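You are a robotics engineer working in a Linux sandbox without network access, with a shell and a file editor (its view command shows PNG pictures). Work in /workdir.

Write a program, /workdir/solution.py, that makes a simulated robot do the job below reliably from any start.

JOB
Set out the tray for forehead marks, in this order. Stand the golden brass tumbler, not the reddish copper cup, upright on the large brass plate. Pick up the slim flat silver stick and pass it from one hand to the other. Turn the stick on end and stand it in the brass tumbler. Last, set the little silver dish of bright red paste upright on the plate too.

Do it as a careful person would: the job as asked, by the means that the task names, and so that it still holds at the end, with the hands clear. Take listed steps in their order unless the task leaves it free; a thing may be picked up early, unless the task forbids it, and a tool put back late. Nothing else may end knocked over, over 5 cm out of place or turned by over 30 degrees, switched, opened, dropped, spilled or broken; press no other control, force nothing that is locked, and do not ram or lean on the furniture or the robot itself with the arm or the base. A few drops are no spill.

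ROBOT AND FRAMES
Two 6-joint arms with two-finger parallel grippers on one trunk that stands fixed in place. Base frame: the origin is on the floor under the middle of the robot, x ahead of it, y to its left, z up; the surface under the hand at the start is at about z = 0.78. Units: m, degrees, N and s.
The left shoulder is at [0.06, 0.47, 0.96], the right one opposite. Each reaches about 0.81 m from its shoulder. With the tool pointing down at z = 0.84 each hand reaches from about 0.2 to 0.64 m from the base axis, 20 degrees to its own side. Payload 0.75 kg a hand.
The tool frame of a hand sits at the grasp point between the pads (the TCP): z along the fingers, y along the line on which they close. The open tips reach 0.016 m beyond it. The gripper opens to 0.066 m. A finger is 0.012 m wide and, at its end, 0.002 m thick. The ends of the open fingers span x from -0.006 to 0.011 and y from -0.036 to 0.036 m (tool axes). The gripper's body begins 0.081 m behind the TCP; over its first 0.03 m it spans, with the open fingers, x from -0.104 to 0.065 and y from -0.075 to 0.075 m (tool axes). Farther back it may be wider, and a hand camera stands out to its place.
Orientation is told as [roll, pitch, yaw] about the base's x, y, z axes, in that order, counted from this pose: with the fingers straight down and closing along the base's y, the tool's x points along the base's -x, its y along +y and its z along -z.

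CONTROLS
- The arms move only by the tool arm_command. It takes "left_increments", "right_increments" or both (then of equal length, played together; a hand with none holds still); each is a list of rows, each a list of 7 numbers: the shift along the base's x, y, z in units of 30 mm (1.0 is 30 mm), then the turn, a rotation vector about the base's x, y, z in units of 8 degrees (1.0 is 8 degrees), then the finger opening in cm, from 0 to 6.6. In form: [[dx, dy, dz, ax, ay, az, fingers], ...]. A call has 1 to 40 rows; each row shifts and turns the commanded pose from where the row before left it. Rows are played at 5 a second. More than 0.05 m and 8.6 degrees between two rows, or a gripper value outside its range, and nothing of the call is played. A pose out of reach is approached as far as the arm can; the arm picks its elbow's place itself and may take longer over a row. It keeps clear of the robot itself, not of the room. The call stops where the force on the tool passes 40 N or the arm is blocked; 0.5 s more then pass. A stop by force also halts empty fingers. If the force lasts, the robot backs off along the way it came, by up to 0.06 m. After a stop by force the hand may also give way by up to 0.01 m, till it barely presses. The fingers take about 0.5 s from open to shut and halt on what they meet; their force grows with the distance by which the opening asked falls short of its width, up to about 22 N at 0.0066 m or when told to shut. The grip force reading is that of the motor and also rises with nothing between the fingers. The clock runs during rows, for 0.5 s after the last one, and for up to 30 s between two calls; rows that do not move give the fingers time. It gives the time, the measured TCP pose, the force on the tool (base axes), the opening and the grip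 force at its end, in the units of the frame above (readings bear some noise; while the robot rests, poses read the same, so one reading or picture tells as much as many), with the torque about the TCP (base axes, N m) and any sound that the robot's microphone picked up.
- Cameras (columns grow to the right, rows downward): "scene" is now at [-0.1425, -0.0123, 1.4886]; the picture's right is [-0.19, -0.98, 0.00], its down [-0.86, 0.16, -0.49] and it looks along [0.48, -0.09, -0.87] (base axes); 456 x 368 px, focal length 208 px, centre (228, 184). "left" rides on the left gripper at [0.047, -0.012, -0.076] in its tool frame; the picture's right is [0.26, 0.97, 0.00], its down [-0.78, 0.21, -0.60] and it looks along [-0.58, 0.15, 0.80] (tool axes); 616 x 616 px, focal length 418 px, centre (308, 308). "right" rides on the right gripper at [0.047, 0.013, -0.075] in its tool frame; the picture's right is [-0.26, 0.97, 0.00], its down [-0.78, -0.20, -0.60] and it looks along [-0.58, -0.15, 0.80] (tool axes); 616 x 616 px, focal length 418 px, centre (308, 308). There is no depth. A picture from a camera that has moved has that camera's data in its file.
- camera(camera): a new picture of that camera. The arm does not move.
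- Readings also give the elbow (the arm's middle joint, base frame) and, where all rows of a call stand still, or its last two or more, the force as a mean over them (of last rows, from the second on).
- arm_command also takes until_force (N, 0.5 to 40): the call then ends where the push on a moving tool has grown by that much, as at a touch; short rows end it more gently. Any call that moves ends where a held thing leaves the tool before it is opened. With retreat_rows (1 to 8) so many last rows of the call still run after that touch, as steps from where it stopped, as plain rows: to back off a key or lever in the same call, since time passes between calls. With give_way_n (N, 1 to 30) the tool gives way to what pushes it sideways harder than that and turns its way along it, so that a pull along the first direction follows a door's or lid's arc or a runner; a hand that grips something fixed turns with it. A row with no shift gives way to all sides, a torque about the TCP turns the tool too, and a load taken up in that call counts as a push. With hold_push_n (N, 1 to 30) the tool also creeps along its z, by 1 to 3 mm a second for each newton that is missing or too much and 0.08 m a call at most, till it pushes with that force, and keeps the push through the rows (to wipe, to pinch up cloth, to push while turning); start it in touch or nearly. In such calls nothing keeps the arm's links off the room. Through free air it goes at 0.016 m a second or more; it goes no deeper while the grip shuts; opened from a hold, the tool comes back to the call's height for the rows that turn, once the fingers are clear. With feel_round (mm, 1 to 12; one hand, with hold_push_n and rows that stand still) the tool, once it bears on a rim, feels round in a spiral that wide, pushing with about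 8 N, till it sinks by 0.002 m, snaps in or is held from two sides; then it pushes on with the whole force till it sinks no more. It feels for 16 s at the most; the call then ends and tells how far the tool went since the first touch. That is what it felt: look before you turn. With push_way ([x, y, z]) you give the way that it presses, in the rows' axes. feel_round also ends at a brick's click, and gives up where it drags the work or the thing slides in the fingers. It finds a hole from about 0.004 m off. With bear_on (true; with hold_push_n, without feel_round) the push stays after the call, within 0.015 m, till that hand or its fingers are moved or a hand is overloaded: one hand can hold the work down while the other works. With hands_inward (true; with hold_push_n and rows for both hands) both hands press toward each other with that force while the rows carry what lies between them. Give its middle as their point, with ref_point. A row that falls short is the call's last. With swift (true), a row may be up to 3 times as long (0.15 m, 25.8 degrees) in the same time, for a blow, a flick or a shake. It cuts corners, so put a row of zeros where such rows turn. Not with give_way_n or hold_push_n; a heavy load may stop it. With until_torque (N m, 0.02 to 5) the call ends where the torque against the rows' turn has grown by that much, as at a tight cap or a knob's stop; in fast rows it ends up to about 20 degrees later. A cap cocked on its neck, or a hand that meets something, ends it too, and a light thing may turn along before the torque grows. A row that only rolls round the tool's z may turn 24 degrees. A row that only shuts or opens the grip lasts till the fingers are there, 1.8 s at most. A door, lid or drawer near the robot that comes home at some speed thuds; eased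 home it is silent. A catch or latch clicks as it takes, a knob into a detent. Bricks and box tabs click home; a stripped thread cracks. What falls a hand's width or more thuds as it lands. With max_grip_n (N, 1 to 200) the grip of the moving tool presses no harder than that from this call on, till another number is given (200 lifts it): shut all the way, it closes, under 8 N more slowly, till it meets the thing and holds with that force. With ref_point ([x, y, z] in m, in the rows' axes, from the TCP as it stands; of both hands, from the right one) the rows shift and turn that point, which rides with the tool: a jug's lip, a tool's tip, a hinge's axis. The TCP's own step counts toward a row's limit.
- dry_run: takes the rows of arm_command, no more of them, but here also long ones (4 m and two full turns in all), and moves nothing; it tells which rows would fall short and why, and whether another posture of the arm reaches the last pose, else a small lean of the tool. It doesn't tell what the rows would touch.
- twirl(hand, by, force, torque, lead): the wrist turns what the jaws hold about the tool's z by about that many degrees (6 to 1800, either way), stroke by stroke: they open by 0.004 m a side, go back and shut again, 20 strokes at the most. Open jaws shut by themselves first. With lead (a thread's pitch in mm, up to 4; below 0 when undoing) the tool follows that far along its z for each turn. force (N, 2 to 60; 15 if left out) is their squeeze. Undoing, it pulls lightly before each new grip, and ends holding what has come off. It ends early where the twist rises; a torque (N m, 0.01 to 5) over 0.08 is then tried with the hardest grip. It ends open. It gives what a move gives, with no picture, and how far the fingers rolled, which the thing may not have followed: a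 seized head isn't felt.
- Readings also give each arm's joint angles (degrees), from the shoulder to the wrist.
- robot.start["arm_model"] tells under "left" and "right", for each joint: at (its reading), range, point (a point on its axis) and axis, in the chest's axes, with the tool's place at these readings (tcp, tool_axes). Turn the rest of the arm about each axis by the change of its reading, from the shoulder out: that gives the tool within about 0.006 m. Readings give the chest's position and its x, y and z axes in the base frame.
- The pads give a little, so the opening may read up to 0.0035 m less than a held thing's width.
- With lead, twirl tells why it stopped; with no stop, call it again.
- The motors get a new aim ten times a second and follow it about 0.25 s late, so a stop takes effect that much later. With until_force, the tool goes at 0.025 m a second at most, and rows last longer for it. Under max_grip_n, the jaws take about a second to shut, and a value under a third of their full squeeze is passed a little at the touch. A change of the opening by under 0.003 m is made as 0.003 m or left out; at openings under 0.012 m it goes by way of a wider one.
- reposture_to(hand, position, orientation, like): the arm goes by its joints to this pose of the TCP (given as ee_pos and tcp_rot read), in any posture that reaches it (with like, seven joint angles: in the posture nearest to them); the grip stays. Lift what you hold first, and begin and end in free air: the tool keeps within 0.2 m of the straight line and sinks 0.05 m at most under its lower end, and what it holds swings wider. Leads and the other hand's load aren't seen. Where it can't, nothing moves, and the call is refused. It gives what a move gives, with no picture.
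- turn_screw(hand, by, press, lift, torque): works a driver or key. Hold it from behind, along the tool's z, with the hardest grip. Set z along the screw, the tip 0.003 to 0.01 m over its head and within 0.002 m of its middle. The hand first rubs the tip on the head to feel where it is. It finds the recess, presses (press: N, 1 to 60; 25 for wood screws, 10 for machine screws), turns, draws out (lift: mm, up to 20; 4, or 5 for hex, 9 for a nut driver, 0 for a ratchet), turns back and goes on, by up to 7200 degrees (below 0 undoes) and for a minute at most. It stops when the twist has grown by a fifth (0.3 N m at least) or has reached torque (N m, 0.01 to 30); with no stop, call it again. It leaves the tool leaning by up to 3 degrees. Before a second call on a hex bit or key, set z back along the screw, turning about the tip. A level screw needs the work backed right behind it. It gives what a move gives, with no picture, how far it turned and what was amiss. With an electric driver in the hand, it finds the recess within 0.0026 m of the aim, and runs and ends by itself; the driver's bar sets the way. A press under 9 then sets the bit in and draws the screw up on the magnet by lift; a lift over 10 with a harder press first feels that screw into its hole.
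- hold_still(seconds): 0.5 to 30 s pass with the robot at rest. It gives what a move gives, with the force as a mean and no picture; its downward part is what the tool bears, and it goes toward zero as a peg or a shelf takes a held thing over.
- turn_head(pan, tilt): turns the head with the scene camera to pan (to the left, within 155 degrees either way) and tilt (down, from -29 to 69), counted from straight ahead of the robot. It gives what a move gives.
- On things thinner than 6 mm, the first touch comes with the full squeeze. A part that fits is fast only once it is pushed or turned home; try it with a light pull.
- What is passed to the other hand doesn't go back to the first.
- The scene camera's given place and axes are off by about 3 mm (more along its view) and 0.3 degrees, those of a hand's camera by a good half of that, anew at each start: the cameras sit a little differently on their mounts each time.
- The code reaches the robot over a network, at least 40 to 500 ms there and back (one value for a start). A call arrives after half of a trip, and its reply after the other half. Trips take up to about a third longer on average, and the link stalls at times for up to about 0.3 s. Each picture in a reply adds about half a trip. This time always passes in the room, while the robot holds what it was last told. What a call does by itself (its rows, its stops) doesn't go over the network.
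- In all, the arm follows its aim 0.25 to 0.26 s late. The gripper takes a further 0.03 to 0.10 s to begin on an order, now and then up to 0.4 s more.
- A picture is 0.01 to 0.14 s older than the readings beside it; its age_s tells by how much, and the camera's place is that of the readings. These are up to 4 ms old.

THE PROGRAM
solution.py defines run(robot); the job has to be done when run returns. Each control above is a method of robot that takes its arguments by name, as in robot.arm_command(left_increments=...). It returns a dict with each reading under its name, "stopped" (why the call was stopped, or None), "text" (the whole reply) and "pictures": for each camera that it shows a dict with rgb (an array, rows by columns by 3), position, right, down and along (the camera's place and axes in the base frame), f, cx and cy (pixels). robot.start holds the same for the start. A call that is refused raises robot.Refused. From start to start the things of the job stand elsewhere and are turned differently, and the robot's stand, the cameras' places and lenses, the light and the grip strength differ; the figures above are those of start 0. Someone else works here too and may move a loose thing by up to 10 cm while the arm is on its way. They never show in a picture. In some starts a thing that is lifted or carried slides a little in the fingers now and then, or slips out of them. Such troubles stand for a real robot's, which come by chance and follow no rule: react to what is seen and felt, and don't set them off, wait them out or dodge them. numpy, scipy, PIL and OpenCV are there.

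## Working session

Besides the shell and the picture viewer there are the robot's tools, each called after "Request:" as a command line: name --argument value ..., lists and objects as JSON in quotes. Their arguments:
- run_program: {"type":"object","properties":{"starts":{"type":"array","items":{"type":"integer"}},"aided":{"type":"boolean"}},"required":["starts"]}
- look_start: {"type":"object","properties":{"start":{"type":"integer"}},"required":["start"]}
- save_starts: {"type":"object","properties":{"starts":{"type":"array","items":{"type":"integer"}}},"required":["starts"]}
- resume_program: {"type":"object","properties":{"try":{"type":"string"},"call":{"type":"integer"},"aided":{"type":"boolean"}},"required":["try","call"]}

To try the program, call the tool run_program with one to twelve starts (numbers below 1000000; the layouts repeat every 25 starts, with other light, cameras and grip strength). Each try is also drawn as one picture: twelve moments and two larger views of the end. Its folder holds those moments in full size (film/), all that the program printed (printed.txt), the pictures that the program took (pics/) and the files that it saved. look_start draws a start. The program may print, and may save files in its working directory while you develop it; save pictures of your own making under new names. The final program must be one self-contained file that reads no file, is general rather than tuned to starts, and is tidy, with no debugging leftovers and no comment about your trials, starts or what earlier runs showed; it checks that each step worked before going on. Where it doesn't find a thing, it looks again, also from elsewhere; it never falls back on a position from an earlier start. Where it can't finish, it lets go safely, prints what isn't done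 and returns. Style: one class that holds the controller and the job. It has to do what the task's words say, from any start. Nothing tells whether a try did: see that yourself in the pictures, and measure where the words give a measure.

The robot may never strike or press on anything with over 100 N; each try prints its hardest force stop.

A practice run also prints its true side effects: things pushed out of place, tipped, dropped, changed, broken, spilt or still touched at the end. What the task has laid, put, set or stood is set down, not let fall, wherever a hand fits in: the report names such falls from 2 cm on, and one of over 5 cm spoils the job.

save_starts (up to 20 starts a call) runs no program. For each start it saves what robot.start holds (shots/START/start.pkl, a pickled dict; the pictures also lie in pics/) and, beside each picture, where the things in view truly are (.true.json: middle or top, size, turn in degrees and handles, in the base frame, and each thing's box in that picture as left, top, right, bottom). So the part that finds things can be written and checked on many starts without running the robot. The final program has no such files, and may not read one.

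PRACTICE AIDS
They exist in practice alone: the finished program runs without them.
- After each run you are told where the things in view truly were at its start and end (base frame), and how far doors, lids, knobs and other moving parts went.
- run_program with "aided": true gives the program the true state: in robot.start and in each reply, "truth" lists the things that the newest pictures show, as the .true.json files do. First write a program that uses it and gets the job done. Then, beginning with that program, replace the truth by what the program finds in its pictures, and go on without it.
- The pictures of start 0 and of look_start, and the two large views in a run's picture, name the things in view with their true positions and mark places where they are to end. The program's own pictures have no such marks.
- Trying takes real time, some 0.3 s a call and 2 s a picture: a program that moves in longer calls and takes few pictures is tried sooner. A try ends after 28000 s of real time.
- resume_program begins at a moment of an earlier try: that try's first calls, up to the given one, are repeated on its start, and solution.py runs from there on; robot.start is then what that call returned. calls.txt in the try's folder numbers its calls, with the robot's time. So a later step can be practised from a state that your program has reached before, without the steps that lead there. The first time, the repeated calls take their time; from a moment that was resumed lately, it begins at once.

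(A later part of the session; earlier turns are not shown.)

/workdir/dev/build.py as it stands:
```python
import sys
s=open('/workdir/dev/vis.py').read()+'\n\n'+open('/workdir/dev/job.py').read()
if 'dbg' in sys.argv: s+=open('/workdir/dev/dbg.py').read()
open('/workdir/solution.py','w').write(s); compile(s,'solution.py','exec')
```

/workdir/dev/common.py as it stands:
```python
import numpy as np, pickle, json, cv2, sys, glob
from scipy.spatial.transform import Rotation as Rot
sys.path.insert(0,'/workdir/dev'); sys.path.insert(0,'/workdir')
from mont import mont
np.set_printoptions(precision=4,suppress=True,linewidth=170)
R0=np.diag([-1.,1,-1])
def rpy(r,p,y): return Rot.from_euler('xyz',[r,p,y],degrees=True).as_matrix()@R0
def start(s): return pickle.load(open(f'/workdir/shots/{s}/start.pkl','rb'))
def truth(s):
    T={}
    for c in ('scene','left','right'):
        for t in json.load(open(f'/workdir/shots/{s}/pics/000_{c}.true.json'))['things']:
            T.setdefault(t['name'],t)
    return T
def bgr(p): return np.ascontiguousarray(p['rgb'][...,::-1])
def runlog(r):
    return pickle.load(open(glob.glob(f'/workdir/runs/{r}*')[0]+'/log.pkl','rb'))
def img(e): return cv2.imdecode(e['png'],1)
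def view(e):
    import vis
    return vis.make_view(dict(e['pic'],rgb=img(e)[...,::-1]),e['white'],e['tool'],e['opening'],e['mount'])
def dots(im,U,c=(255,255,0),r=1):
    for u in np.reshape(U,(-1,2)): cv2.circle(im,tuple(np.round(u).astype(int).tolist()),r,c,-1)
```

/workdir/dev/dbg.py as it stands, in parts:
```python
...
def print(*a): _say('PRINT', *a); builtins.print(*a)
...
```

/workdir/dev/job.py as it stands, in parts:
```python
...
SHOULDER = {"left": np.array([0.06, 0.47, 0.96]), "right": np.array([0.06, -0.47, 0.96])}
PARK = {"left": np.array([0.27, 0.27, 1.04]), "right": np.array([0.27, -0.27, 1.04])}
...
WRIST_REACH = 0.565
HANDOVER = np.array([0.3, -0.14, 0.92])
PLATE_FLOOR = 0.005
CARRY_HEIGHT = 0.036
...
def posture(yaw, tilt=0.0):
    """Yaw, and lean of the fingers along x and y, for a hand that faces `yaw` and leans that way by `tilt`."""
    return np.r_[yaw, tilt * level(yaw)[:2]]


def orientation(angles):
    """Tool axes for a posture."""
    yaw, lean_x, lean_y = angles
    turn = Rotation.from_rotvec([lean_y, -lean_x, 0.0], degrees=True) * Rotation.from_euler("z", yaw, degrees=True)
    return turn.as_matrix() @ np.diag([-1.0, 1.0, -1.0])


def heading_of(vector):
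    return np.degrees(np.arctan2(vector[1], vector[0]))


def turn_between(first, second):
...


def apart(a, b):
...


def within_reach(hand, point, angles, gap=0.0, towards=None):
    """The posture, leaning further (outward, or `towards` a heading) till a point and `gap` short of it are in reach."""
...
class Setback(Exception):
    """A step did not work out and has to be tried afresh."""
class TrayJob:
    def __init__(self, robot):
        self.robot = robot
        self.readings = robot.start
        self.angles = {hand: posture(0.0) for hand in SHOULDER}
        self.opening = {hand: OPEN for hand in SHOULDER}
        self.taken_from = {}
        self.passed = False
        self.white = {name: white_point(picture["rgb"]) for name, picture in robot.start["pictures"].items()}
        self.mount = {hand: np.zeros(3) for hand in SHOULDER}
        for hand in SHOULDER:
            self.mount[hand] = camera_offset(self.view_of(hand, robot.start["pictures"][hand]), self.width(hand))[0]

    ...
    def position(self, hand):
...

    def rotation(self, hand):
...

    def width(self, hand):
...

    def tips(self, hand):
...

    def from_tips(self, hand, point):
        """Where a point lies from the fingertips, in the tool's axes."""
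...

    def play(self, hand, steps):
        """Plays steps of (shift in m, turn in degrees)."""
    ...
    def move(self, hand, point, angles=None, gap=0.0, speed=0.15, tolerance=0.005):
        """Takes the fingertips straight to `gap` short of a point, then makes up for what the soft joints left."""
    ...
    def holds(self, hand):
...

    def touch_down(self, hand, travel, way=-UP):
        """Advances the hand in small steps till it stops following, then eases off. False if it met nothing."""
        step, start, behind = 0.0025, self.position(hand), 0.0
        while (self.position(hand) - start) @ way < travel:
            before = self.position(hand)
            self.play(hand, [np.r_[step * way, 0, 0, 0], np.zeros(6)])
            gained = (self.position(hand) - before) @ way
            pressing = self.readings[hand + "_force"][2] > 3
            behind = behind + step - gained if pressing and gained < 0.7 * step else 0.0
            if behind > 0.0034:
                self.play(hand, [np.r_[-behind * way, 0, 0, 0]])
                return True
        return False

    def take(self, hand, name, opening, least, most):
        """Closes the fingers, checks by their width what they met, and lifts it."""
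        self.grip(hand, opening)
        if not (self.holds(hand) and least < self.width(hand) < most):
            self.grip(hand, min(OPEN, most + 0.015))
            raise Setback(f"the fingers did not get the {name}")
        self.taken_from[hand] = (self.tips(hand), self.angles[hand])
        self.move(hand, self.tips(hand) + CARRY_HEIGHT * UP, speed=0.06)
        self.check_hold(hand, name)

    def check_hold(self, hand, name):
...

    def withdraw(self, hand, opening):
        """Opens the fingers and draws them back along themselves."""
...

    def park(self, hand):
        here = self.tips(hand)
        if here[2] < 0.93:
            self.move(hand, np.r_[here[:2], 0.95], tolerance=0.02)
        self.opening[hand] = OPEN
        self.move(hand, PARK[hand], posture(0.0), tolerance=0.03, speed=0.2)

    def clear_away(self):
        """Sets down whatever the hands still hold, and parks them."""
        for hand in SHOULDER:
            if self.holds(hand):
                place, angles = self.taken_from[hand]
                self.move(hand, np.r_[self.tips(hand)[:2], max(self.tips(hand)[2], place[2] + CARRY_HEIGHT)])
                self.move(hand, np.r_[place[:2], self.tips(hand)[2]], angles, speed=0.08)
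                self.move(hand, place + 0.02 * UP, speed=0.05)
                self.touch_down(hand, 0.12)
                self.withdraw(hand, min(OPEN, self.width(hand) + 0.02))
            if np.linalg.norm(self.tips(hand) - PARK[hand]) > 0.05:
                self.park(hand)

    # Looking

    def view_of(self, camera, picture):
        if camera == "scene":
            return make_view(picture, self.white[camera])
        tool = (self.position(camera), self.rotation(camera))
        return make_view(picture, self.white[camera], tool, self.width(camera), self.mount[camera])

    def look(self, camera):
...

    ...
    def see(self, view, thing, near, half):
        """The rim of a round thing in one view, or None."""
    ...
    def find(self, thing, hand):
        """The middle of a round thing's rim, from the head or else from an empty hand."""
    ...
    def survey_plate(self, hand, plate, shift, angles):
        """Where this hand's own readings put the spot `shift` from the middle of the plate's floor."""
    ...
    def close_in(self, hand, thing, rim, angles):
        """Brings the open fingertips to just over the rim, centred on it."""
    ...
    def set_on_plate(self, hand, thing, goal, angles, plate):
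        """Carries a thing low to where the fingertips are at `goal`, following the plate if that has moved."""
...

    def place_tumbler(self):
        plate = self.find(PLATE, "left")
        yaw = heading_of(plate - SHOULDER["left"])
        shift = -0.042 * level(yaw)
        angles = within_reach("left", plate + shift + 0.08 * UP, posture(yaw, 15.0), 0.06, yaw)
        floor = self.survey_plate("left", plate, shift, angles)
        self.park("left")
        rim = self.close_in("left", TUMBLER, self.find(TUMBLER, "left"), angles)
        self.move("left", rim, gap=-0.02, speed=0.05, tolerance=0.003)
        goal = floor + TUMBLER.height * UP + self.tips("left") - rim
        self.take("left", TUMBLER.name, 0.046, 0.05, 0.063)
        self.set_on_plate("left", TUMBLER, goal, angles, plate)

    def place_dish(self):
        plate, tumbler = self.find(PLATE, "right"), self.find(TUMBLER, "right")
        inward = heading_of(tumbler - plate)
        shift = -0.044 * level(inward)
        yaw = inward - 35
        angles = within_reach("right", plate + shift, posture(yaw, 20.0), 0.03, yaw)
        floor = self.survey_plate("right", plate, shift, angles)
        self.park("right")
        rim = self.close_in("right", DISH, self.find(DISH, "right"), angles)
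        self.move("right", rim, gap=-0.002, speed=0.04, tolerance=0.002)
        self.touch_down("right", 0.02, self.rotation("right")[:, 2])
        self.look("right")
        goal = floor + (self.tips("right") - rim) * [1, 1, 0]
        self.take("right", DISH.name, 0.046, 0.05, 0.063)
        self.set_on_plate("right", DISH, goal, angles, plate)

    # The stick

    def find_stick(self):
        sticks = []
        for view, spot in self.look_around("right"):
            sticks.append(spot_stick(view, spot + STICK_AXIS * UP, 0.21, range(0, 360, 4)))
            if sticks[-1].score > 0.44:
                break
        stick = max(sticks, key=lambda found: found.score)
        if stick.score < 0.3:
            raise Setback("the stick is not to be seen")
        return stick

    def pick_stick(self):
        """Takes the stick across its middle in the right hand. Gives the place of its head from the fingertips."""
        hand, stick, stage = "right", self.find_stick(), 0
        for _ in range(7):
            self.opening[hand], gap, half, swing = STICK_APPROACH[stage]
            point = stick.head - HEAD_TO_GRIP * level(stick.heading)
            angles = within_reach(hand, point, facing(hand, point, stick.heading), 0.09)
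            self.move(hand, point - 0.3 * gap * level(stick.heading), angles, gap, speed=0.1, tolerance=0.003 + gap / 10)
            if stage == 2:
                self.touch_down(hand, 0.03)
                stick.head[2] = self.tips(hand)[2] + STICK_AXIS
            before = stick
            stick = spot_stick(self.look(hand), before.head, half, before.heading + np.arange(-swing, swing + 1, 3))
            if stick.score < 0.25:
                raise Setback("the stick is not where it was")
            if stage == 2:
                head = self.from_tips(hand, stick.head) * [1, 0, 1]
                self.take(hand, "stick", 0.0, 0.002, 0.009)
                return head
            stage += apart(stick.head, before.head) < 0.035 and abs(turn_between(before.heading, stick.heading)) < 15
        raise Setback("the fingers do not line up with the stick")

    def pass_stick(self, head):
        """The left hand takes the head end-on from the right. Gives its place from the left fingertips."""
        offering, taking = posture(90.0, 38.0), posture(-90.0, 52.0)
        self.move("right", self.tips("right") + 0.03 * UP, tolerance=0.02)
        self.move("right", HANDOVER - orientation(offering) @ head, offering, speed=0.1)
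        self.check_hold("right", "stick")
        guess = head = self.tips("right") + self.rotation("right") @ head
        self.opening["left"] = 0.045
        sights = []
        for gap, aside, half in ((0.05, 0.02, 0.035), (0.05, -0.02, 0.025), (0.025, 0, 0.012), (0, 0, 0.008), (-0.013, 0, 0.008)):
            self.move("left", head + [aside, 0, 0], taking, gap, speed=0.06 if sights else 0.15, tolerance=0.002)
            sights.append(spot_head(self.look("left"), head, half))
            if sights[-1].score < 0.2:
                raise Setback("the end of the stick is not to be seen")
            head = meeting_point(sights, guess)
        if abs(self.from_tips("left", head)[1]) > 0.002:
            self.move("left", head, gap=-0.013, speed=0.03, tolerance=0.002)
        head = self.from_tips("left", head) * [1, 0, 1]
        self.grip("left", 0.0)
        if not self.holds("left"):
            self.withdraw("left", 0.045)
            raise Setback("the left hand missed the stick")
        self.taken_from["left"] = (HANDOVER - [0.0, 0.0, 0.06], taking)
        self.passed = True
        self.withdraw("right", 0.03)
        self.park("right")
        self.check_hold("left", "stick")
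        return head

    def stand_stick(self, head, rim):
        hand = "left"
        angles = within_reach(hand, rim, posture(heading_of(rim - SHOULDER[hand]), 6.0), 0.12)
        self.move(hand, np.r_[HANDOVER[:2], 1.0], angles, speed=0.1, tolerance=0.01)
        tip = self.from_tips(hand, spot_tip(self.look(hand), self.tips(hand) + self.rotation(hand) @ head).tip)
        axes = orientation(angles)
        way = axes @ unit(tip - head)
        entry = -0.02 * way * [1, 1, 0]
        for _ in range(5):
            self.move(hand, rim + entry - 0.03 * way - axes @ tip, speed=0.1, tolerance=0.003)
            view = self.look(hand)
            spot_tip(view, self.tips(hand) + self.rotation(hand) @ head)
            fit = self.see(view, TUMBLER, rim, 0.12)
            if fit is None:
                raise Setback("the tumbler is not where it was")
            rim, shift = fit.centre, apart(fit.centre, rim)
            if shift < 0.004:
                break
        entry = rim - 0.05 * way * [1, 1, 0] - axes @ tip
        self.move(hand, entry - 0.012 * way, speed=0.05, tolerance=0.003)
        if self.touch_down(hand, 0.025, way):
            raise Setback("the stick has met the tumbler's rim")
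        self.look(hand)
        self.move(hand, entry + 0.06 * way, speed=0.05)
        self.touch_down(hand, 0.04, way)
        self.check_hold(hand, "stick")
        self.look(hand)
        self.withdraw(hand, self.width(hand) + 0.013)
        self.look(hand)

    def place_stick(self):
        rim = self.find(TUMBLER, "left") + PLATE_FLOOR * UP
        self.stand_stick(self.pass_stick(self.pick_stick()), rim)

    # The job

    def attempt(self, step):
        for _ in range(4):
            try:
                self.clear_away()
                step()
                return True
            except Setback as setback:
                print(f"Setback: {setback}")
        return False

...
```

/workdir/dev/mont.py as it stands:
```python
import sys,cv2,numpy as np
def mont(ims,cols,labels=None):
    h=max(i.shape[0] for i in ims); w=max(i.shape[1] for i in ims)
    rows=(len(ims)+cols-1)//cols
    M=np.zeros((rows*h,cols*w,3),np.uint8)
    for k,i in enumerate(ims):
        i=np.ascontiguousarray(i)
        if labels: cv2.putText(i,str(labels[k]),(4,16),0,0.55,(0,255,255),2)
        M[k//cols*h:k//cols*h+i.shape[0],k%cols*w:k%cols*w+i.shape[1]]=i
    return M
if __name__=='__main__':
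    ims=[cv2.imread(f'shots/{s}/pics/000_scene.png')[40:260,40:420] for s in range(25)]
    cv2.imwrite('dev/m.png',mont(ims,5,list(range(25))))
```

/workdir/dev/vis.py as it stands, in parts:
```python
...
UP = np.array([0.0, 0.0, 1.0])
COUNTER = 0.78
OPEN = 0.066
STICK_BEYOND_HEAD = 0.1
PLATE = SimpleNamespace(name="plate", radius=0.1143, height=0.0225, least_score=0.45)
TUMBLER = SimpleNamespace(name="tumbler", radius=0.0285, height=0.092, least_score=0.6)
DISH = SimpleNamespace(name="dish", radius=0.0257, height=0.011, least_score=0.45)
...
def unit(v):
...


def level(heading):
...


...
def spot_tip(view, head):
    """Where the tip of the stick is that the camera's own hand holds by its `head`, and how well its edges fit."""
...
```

```bash
cd /workdir/dev; cat td.py; for r in 007_start2 007_start5 007_start8; do echo == $r; python3 td.py $r; done; cat show.py crop.py
```

```text
# td.py run : last steps of every touch_down (gain mm / Fz)
import sys,glob,re,numpy as np
for d in sorted(glob.glob('/workdir/runs/'+sys.argv[1]+'*')):
    seq=[];prev={};who=None
    for l in open(d+'/dbg.txt'):
        m=re.match(r'#\d+ \d+ (\w) (\S+) (\d+) .*-> \[(.*?)\].* F \[(.*?)\]',l)
        if not m: continue
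        z=float(m[4].split()[2]); F=float(m[5].split(',')[2])
        if m[2].startswith('touch_down') and m[3]=='2': seq.append('%.1f/%.0f'%(prev[m[1]]-z,F)); who=m[2][11:]
        elif seq:
            if len(sys.argv)<3 or who.startswith(tuple(sys.argv[2:])): print(d.split('start')[-1],m[1],who,len(seq),'z%.0f'%prev[m[1]],' '.join(seq[-5:]))
            seq=[]
        prev[m[1]]=z
== 007_start2
2 l set_on_plate 7 z874 2.9/5 2.7/5 2.2/6 0.1/8 -0.1/12
2 r pick_stick 6 z797 1.7/6 3.6/6 1.7/7 1.3/8 0.0/13
2 l stand_stick 14 z963 1.8/3 2.7/3 1.9/4 1.5/5 2.3/4
2 l stand_stick 13 z892 1.1/6 2.3/6 2.4/6 1.4/11 0.0/10
2 r place_dish 6 z799 2.2/4 2.5/4 0.8/5 0.2/8 0.0/11
2 r set_on_plate 9 z803 1.9/5 1.2/5 2.2/7 0.1/7 0.1/9
== 007_start5
5 l set_on_plate 7 z878 2.9/4 1.1/5 2.7/7 0.1/8 0.0/12
5 r pick_stick 6 z796 2.2/4 2.0/5 1.6/10 0.0/15 0.0/19
5 l stand_stick 11 z982 1.8/4 1.9/4 2.0/3 1.0/5 0.1/3
5 l clear_away 20 z846 2.7/5 1.9/5 1.6/5 0.1/6 1.6/6
5 r pick_stick 7 z796 2.0/5 3.6/5 1.8/6 0.2/13 0.0/18
5 l stand_stick 4 z996 1.8/4 2.1/4 1.2/4 0.3/4
5 l clear_away 33 z812 2.2/7 3.9/6 3.2/8 0.6/6 0.4/6
5 r pick_stick 6 z796 2.2/4 2.4/6 2.5/6 1.2/10 0.0/14
5 l stand_stick 8 z988 1.7/4 1.9/5 1.2/6 0.8/6 1.3/6
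5 l clear_away 39 z800 1.1/6 5.5/7 2.4/8 0.1/6 -0.1/10
== 007_start8
8 l set_on_plate 7 z874 2.8/6 1.8/4 2.9/5 0.1/8 0.2/8
8 r pick_stick 6 z796 2.8/6 2.6/6 1.6/11 0.1/14 0.0/18
8 l stand_stick 6 z989 2.5/3 2.8/4 2.8/4 1.0/4 0.5/4
8 l clear_away 42 z796 2.0/7 3.2/7 2.4/10 0.2/11 0.1/12
8 r pick_stick 5 z796 2.5/5 3.4/5 1.9/6 0.7/8 0.0/17
8 l stand_stick 14 z975 2.6/4 1.8/4 1.1/5 0.9/4 1.6/5
8 l clear_away 37 z802 2.9/7 2.6/8 2.8/9 0.8/10 0.4/11
8 r pick_stick 5 z796 1.4/5 2.9/5 2.5/5 1.3/7 0.1/14
8 l stand_stick 2 z1003 -0.2/4 0.4/6
8 l clear_away 41 z796 3.7/9 0.8/10 2.0/12 -0.1/9 0.0/13
8 r pick_stick 7 z797 2.7/4 0.5/6 2.1/7 0.0/13 0.0/20
8 l stand_stick 14 z977 1.7/4 2.2/4 1.2/5 1.4/4 0.8/5
8 l clear_away 40 z796 3.6/8 1.9/7 2.5/8 1.7/10 -0.3/11
# show.py size cols run:idx,idx ...
from common import *
size,cols=int(sys.argv[1]),int(sys.argv[2]); ims=[];lab=[]
for a in sys.argv[3:]:
    r,ix=a.split(':'); L=runlog(r)
    for i in ix.split(','):
        im=img(L[int(i)])
        if im.shape[0]<400: im=im[20:260,108:348]
        ims.append(cv2.resize(im,(size,size),interpolation=cv2.INTER_AREA if im.shape[0]>size else cv2.INTER_CUBIC)); lab.append(r+':'+i)
cv2.imwrite('/workdir/dev/m.png',mont(ims,cols,lab))
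# crop.py x0 y0 size out cols run:idx,...
from common import *
x0,y0,n,size,cols=map(int,sys.argv[1:6]); ims=[];lab=[]
for a in sys.argv[6:]:
    r,ix=a.split(':'); L=runlog(r)
    for i in ix.split(','):
        ims.append(cv2.resize(img(L[int(i)])[y0:y0+n,x0:x0+n],(size,size),interpolation=cv2.INTER_AREA if n>size else cv2.INTER_CUBIC)); lab.append(r.split('start')[-1]+':'+i)
cv2.imwrite('/workdir/dev/m.png',mont(ims,cols,lab))
```

```bash
cd /workdir/runs; ls 006_start1 006_start1/film; grep -n "left the tool\|PRINT" 006_start1/dbg.txt 006_start3/dbg.txt 006_start1/printed.txt | cut -c1-330 | head; cat ../shots/0/pics/000_scene.true.json | python3 -c "
import json,sys
d=json.load(sys.stdin)
for t in d['things']: print(t)
"
```

```text
006_start1:
calls.txt
dbg.txt
film
film.png
log.pkl
pics
printed.txt
solution.py

006_start1/film:
00_0s.png
01_5s.png
02_5s.png
03_11s.png
04_11s.png
05_11s.png
06_11s.png
07_16s.png
08_16s.png
09_22s.png
10_22s.png
11_25s.png
006_start1/dbg.txt:31:#17 25 l move<place_tumbler 3 [ 4.4 -1.7 10. ] -> [300.4 341.2 904.8] w46.0 g 0.0 F [-0.9, 0.6, 0.6] stopped in row 1 (left hand): the held thing left the tool; the commanded pose is now the measured one
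006_start1/dbg.txt:32:PRINT ace_tumbler
006_start1/dbg.txt:43:<run_path>.Setback: stopped in row 1 (left hand): the held thing left the tool; the commanded pose is now the measured one
006_start3/dbg.txt:34:#20 31 l move<place_tumbler 12 [ -85.  -137.2  -10.3] -> [307.   83.7 919.2] w46.1 g 0.1 F [-2.2, 0.9, -0.3] stopped in row 9 (left hand): the held thing left the tool; the commanded pose is now the measured one
006_start3/dbg.txt:35:PRINT n place_tumbler
006_start3/dbg.txt:46:<run_path>.Setback: stopped in row 9 (left hand): the held thing left the tool; the commanded pose is now the measured one
006_start1/printed.txt:12:<run_path>.Setback: stopped in row 1 (left hand): the held thing left the tool; the commanded pose is now the measured one
{'name': 'brass tumbler', 'centre': [0.329, 0.238, 0.826], 'size': [0.06, 0.057, 0.092], 'yaw': -179.0, 'tilt': 0, 'foot_top_z': [0.78, 0.872], 'box': [126, 160, 150, 185]}
{'name': 'brass offering plate', 'centre': [0.319, 0.026, 0.792], 'size': [0.23, 0.23, 0.023], 'yaw': 175.0, 'tilt': 0, 'foot_top_z': [0.78, 0.803], 'box': [168, 148, 227, 197]}
{'name': 'silver tilak stick', 'centre': [0.406, -0.168, 0.784], 'size': [0.107, 0.012, 0.008], 'yaw': 171.0, 'tilt': 0, 'foot_top_z': [0.78, 0.788], 'box': [239, 139, 243, 159]}
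{'name': 'kumkum paste dish', 'centre': [0.433, -0.273, 0.786], 'size': [0.058, 0.058, 0.013], 'yaw': -27.0, 'tilt': 0, 'foot_top_z': [0.78, 0.793], 'box': [257, 134, 270, 145]}
{'name': 'steel water jug', 'centre': [0.55, 0.12, 0.843], 'size': [0.096, 0.094, 0.126], 'yaw': -90.0, 'tilt': 0, 'foot_top_z': [0.78, 0.906], 'box': [154, 105, 181, 140]}
{'name': 'soap paste dish', 'centre': [0.51, 0.222, 0.787], 'size': [0.104, 0.1, 0.015], 'yaw': -90.0, 'tilt': 0, 'foot_top_z': [0.78, 0.795], 'box': [135, 133, 160, 153]}
{'name': 'copper cup', 'centre': [0.54, 0.0, 0.818], 'size': [0.072, 0.068, 0.075], 'yaw': -90.0, 'tilt': 0, 'foot_top_z': [0.78, 0.855], 'box': [187, 113, 205, 137]}
{'name': 'white tube rack', 'centre': [0.517, 0.425, 0.9], 'size': [0.287, 0.143, 0.241], 'yaw': -88.0, 'tilt': 0, 'foot_top_z': [0.78, 1.021], 'box': [13, 87, 121, 165]}
{'name': 'sponge', 'centre': [0.55, -0.18, 0.796], 'corners': [[0.593, -0.212, 0.783], [0.563, -0.128, 0.783], [0.507, -0.148, 0.797], [0.537, -0.232, 0.809]], 'top_z': 0.812, 'box': [225, 112, 249, 133]}
{'name': 'shallow white basket', 'centre': [0.517, 0.425, 0.953], 'size': [0.22, 0.096, 0.06], 'yaw': -88.0, 'tilt': 0, 'foot_top_z': [0.923, 0.983], 'box': [33, 99, 108, 136]}
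```

```bash
cd /workdir/runs; sed -n 24,31p 006_start1/dbg.txt | cut -c1-200; sed -n 28,34p 006_start3/dbg.txt | cut -c1-200; cd ../dev; python3 -c "
from common import *
ims=[cv2.imread('/workdir/runs/006_start1/film/'+f) for f in ('09_22s.png','11_25s.png')]
print(ims[0].shape)
cv2.imwrite('m.png',np.hstack(ims))"
```

```text
#12 18 l move<close_in 3 [  1.7  -7.8 -15.9] -> [298.6 348.  896.7] w66.1 g 0.0 F [1.0, 1.4, 7.8] 
  PIC 7 left close_in<place_tumbler
      spot_round tumbler ([0.2951 0.3502 0.8738], 1.483)
      fit_round tumbler {centre=[0.3015 0.343  0.8734] lean=[0.0643 0.0053] support=0.969 shown=1.000}
#14 20 l move<place_tumbler 6 [  5.5  -8.1 -26.1] -> [304.2 339.6 870.8] w66.1 g 0.1 F [0.0, 0.2, 6.9] 
#15 22 l grip<place_tumbler 4 [0. 0. 0.] -> [304.1 339.6 870.6] w58.1 g 31.8 F [-1.2, 2.2, 5.4] 
#16 24 l move<place_tumbler 6 [-0.  0. 43.] -> [299.7 341.3 903.6] w47.1 g 0.0 F [1.2, 1.1, -9.7] 
#17 25 l move<place_tumbler 3 [ 4.4 -1.7 10. ] -> [300.4 341.2 904.8] w46.0 g 0.0 F [-0.9, 0.6, 0.6] stopped in row 1 (left hand): the held thing left the tool; the commanded pose is now the measured 
      fit_round tumbler {centre=[0.3768 0.2079 0.8736] lean=[0.0229 0.0191] support=0.969 shown=1.000}
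#15 22 l move<place_tumbler 5 [  3.5  -7.1 -25.2] -> [377.3 204.8 871.4] w66.1 g 0.0 F [-1.2, 2.6, 5.3] 
#16 24 l grip<place_tumbler 4 [0. 0. 0.] -> [377.6 204.5 871.4] w56.0 g 25.9 F [-0.9, 1.2, 7.1] 
#17 26 l move<place_tumbler 6 [-0.   0.1 43. ] -> [373.  205.6 895.2] w56.0 g 25.5 F [-0.8, -1.1, -11.5] 
#18 28 l move<place_tumbler 3 [ 4.6 -1.  19.2] -> [377.5 205.1 915.6] w55.7 g 25.5 F [-0.9, -0.8, -10.9] 
  PIC 8 left place_tumbler<run
#20 31 l move<place_tumbler 12 [ -85.  -137.2  -10.3] -> [307.   83.7 919.2] w46.1 g 0.1 F [-2.2, 0.9, -0.3] stopped in row 9 (left hand): the held thing left the tool; the commanded pose is now the m
(400, 640, 3)
```

View /workdir/dev/m.png

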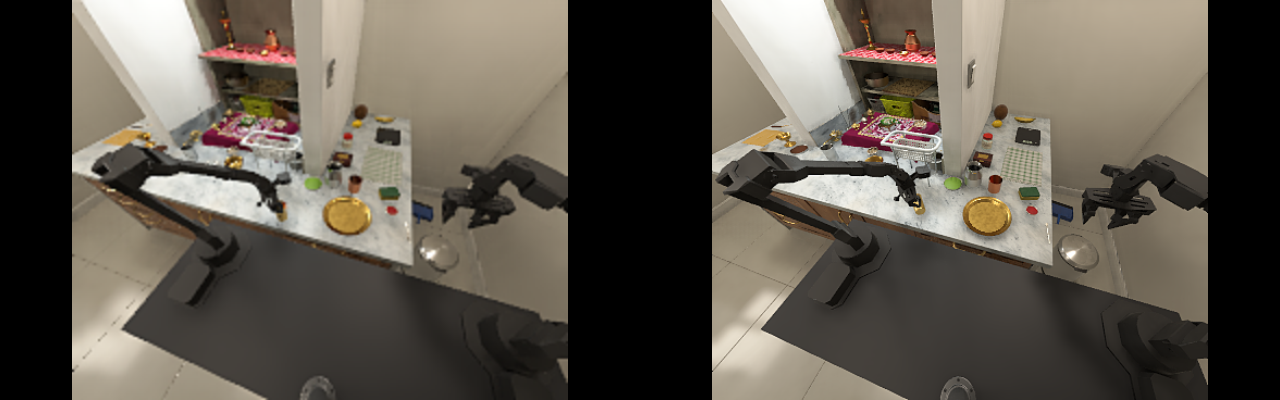

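```bash
cd /workdir/dev; cp job.py job_v1.py; python3 - <<'E'
s=open('job.py').read()
def rep(a,b):
    global s
    assert s.count(a)==1,(s.count(a),a)
    s=s.replace(a,b)
def between(a,b,new):
    global s
    i=s.index(a); j=s.index(b,i)
    s=s[:i]+new+s[j:]
rep("HANDOVER = np.array([0.3, -0.14, 0.92])\n","HANDOVER = np.array([-0.05, -0.14, 0.14])\n")
rep("        self.passed = False\n","        self.stick_head = None\n        self.plate = None\n")
between("    def touch_down","    def take(",'''    def touch_down(self, hand, travel, way=-UP):
        """Advances the hand in small steps till it bears on something, then eases off. False if it met nothing.

        Friction alone can stall the hand or raise the force reading, so a touch has to show in both.
        """
        step, start, behind, free = 0.0017, self.position(hand), 0.0, [5.0]
        for _ in range(int((travel + 0.03) / step)):
            before = self.position(hand)
            if (before - start) @ way > travel:
                break
            self.play(hand, [np.r_[step * way, 0, 0, 0], np.zeros(6)])
            lost, push = step - (self.position(hand) - before) @ way, self.readings[hand + "_force"][2]
            if lost < 0.3 * step:
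                behind = 0.0
                free.append(push)
            elif push > 3:
                behind += lost
            if behind > 0.0026 and push > max(8.0, np.median(free[-5:]) + 3):
                self.play(hand, [np.r_[-(behind + 0.003) * way, 0, 0, 0]])
                return True
        return False

''')
between("    def park","    # Looking",'''    def park(self, hand):
        here = self.tips(hand)
        if here[2] < 1.0:
            self.move(hand, np.r_[here[:2], max(0.95, here[2] + 0.05)], tolerance=0.02)
        if not self.holds(hand):
            self.opening[hand] = OPEN
        self.move(hand, PARK[hand], posture(0.0), tolerance=0.03, speed=0.2)

    def put_back(self, hand):
        place, angles = self.taken_from[hand]
        self.move(hand, np.r_[self.tips(hand)[:2], max(self.tips(hand)[2], place[2] + CARRY_HEIGHT)])
        self.move(hand, np.r_[place[:2], self.tips(hand)[2]], angles, speed=0.08)
        self.move(hand, place + 0.02 * UP, speed=0.05)
        self.touch_down(hand, 0.12)
        self.withdraw(hand, min(OPEN, self.width(hand) + 0.02))

    def clear_away(self, keep_stick=False):
        """Sets down what the hands still hold, and parks them."""
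        if not self.holds("left"):
            self.stick_head = None
        for hand in ("right", "left"):
            if self.holds(hand) and not (keep_stick and hand == "left" and self.stick_head is not None):
                self.put_back(hand)
            if np.linalg.norm(self.tips(hand) - PARK[hand]) > 0.05:
                self.park(hand)

''')
between("    def place_tumbler","    # The stick",'''    def place_tumbler(self):
        hand, plate = "left", self.find(PLATE, "left")
        yaw = heading_of(plate - SHOULDER[hand])
        shift = -0.042 * level(yaw)
        angles = within_reach(hand, plate + shift + 0.08 * UP, posture(yaw, 15.0), 0.06, yaw)
        floor = self.survey_plate(hand, plate, shift, angles)
        self.park(hand)
        rim = self.close_in(hand, TUMBLER, self.find(TUMBLER, hand), angles)
        self.move(hand, rim, gap=-0.02, speed=0.05, tolerance=0.003)
        goal = floor + TUMBLER.height * UP + self.tips(hand) - rim
        self.take(hand, TUMBLER.name, 0.046, 0.05, 0.063)
        self.set_on_plate(hand, TUMBLER, goal, angles, plate)

    def place_dish(self):
        hand = "right"
        plate, tumbler, dish = (self.find(thing, hand) for thing in (PLATE, TUMBLER, DISH))
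        inward = heading_of(tumbler - plate)
        shift, yaw = -0.044 * level(inward), inward - 35
        picking_yaw = yaw + np.clip(turn_between(yaw, heading_of(plate - dish)), -40, 40)
        tilt = max(np.hypot(*within_reach(hand, point, posture(way, 20.0), 0.03, way)[1:])
                   for point, way in ((plate + shift, yaw), (dish, picking_yaw)))
        floor = self.survey_plate(hand, plate, shift, posture(yaw, tilt))
        self.park(hand)
        rim = self.close_in(hand, DISH, self.find(DISH, hand), posture(picking_yaw, tilt))
        self.move(hand, rim, gap=-0.007, speed=0.04, tolerance=0.002)
        self.look(hand)
        goal = floor + DISH.height * UP - orientation(posture(yaw, tilt)) @ self.from_tips(hand, rim)
        self.take(hand, DISH.name, 0.046, 0.05, 0.063)
        self.set_on_plate(hand, DISH, goal, posture(yaw, tilt), plate)

''')
rep("sticks[-1].score > 0.44","sticks[-1].score > 0.42")
rep("stick.score < 0.3:\n","stick.score < 0.32:\n")
rep("if stick.score < 0.25:","if stick.score < (0.25 if stage else 0.3):")
between("    def pass_stick","        self.check_hold(\"right\", \"stick\")",'''    def pass_stick(self, head, place):
        """The left hand takes the head end-on from the right. Gives its place from the left fingertips."""
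        taking = within_reach("left", place, posture(-75.0, 52.0), towards=-75.0)
        offering = posture(105.0, 90 - np.hypot(*taking[1:]))
        self.move("right", self.tips("right") + 0.03 * UP, tolerance=0.02)
        self.move("right", place - orientation(offering) @ head, offering, speed=0.1)
''')
rep('self.move("left", head + [aside, 0, 0], taking','self.move("left", head + aside * orientation(taking)[:, 1], taking')
rep('''(HANDOVER - [0.0, 0.0, 0.06], taking)
        self.passed = True
''','''(place - 0.06 * UP, taking)
''')
between("    def stand_stick","    # The job",'''    def stand_stick(self, head, rim):
        hand = "left"
        angles = within_reach(hand, rim, posture(heading_of(rim - SHOULDER[hand]), 6.0), 0.12)
        axes, tip = orientation(angles), head + [0.0, 0.0, STICK_BEYOND_HEAD]
        self.move(hand, np.r_[self.tips(hand)[:2], 0.98], tolerance=0.02)
        for _ in range(6):
            way = axes @ unit(tip - head)
            entry = rim - 0.05 * way * [1, 1, 0] - axes @ tip
            self.move(hand, entry - 0.03 * way, angles, speed=0.1, tolerance=0.004)
            self.check_hold(hand, "stick")
            view = self.look(hand)
            held = spot_tip(view, self.tips(hand) + self.rotation(hand) @ head)
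            fit = self.see(view, TUMBLER, rim, 0.12)
            if fit is None:
                raise Setback("the tumbler is not where it was")
            change = apart(fit.centre, rim) + np.linalg.norm(self.from_tips(hand, held.tip) - tip)
            rim, tip = fit.centre, self.from_tips(hand, held.tip)
            if change < 0.006:
                break
        entry = rim - 0.05 * way * [1, 1, 0] - axes @ tip
        self.move(hand, entry - 0.012 * way, speed=0.05, tolerance=0.003)
        if self.touch_down(hand, 0.025, way):
            raise Setback("the stick has met the tumbler's rim")
        self.look(hand)
        self.move(hand, entry + 0.06 * way, speed=0.05)
        self.touch_down(hand, 0.04, way)
        self.check_hold(hand, "stick")
        self.look(hand)
        self.withdraw(hand, self.width(hand) + 0.013)
        self.look(hand)

    def place_stick(self):
        rim = self.find(TUMBLER, "left") + PLATE_FLOOR * UP
        if self.stick_head is None:
            self.stick_head = self.pass_stick(self.pick_stick(), np.r_[self.plate[:2], COUNTER] + HANDOVER)
        self.stand_stick(self.stick_head, rim)

''')
rep("                self.clear_away()\n                step()","                self.clear_away(keep_stick=True)\n                step()")
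rep('''        yaw = heading_of(plate - SHOULDER[hand])
''','''        self.plate = plate if self.plate is None else self.plate
        yaw = heading_of(plate - SHOULDER[hand])
''')
open('job.py','w').write(s)
E
python3 build.py dbg
```

```text
(no output)
```

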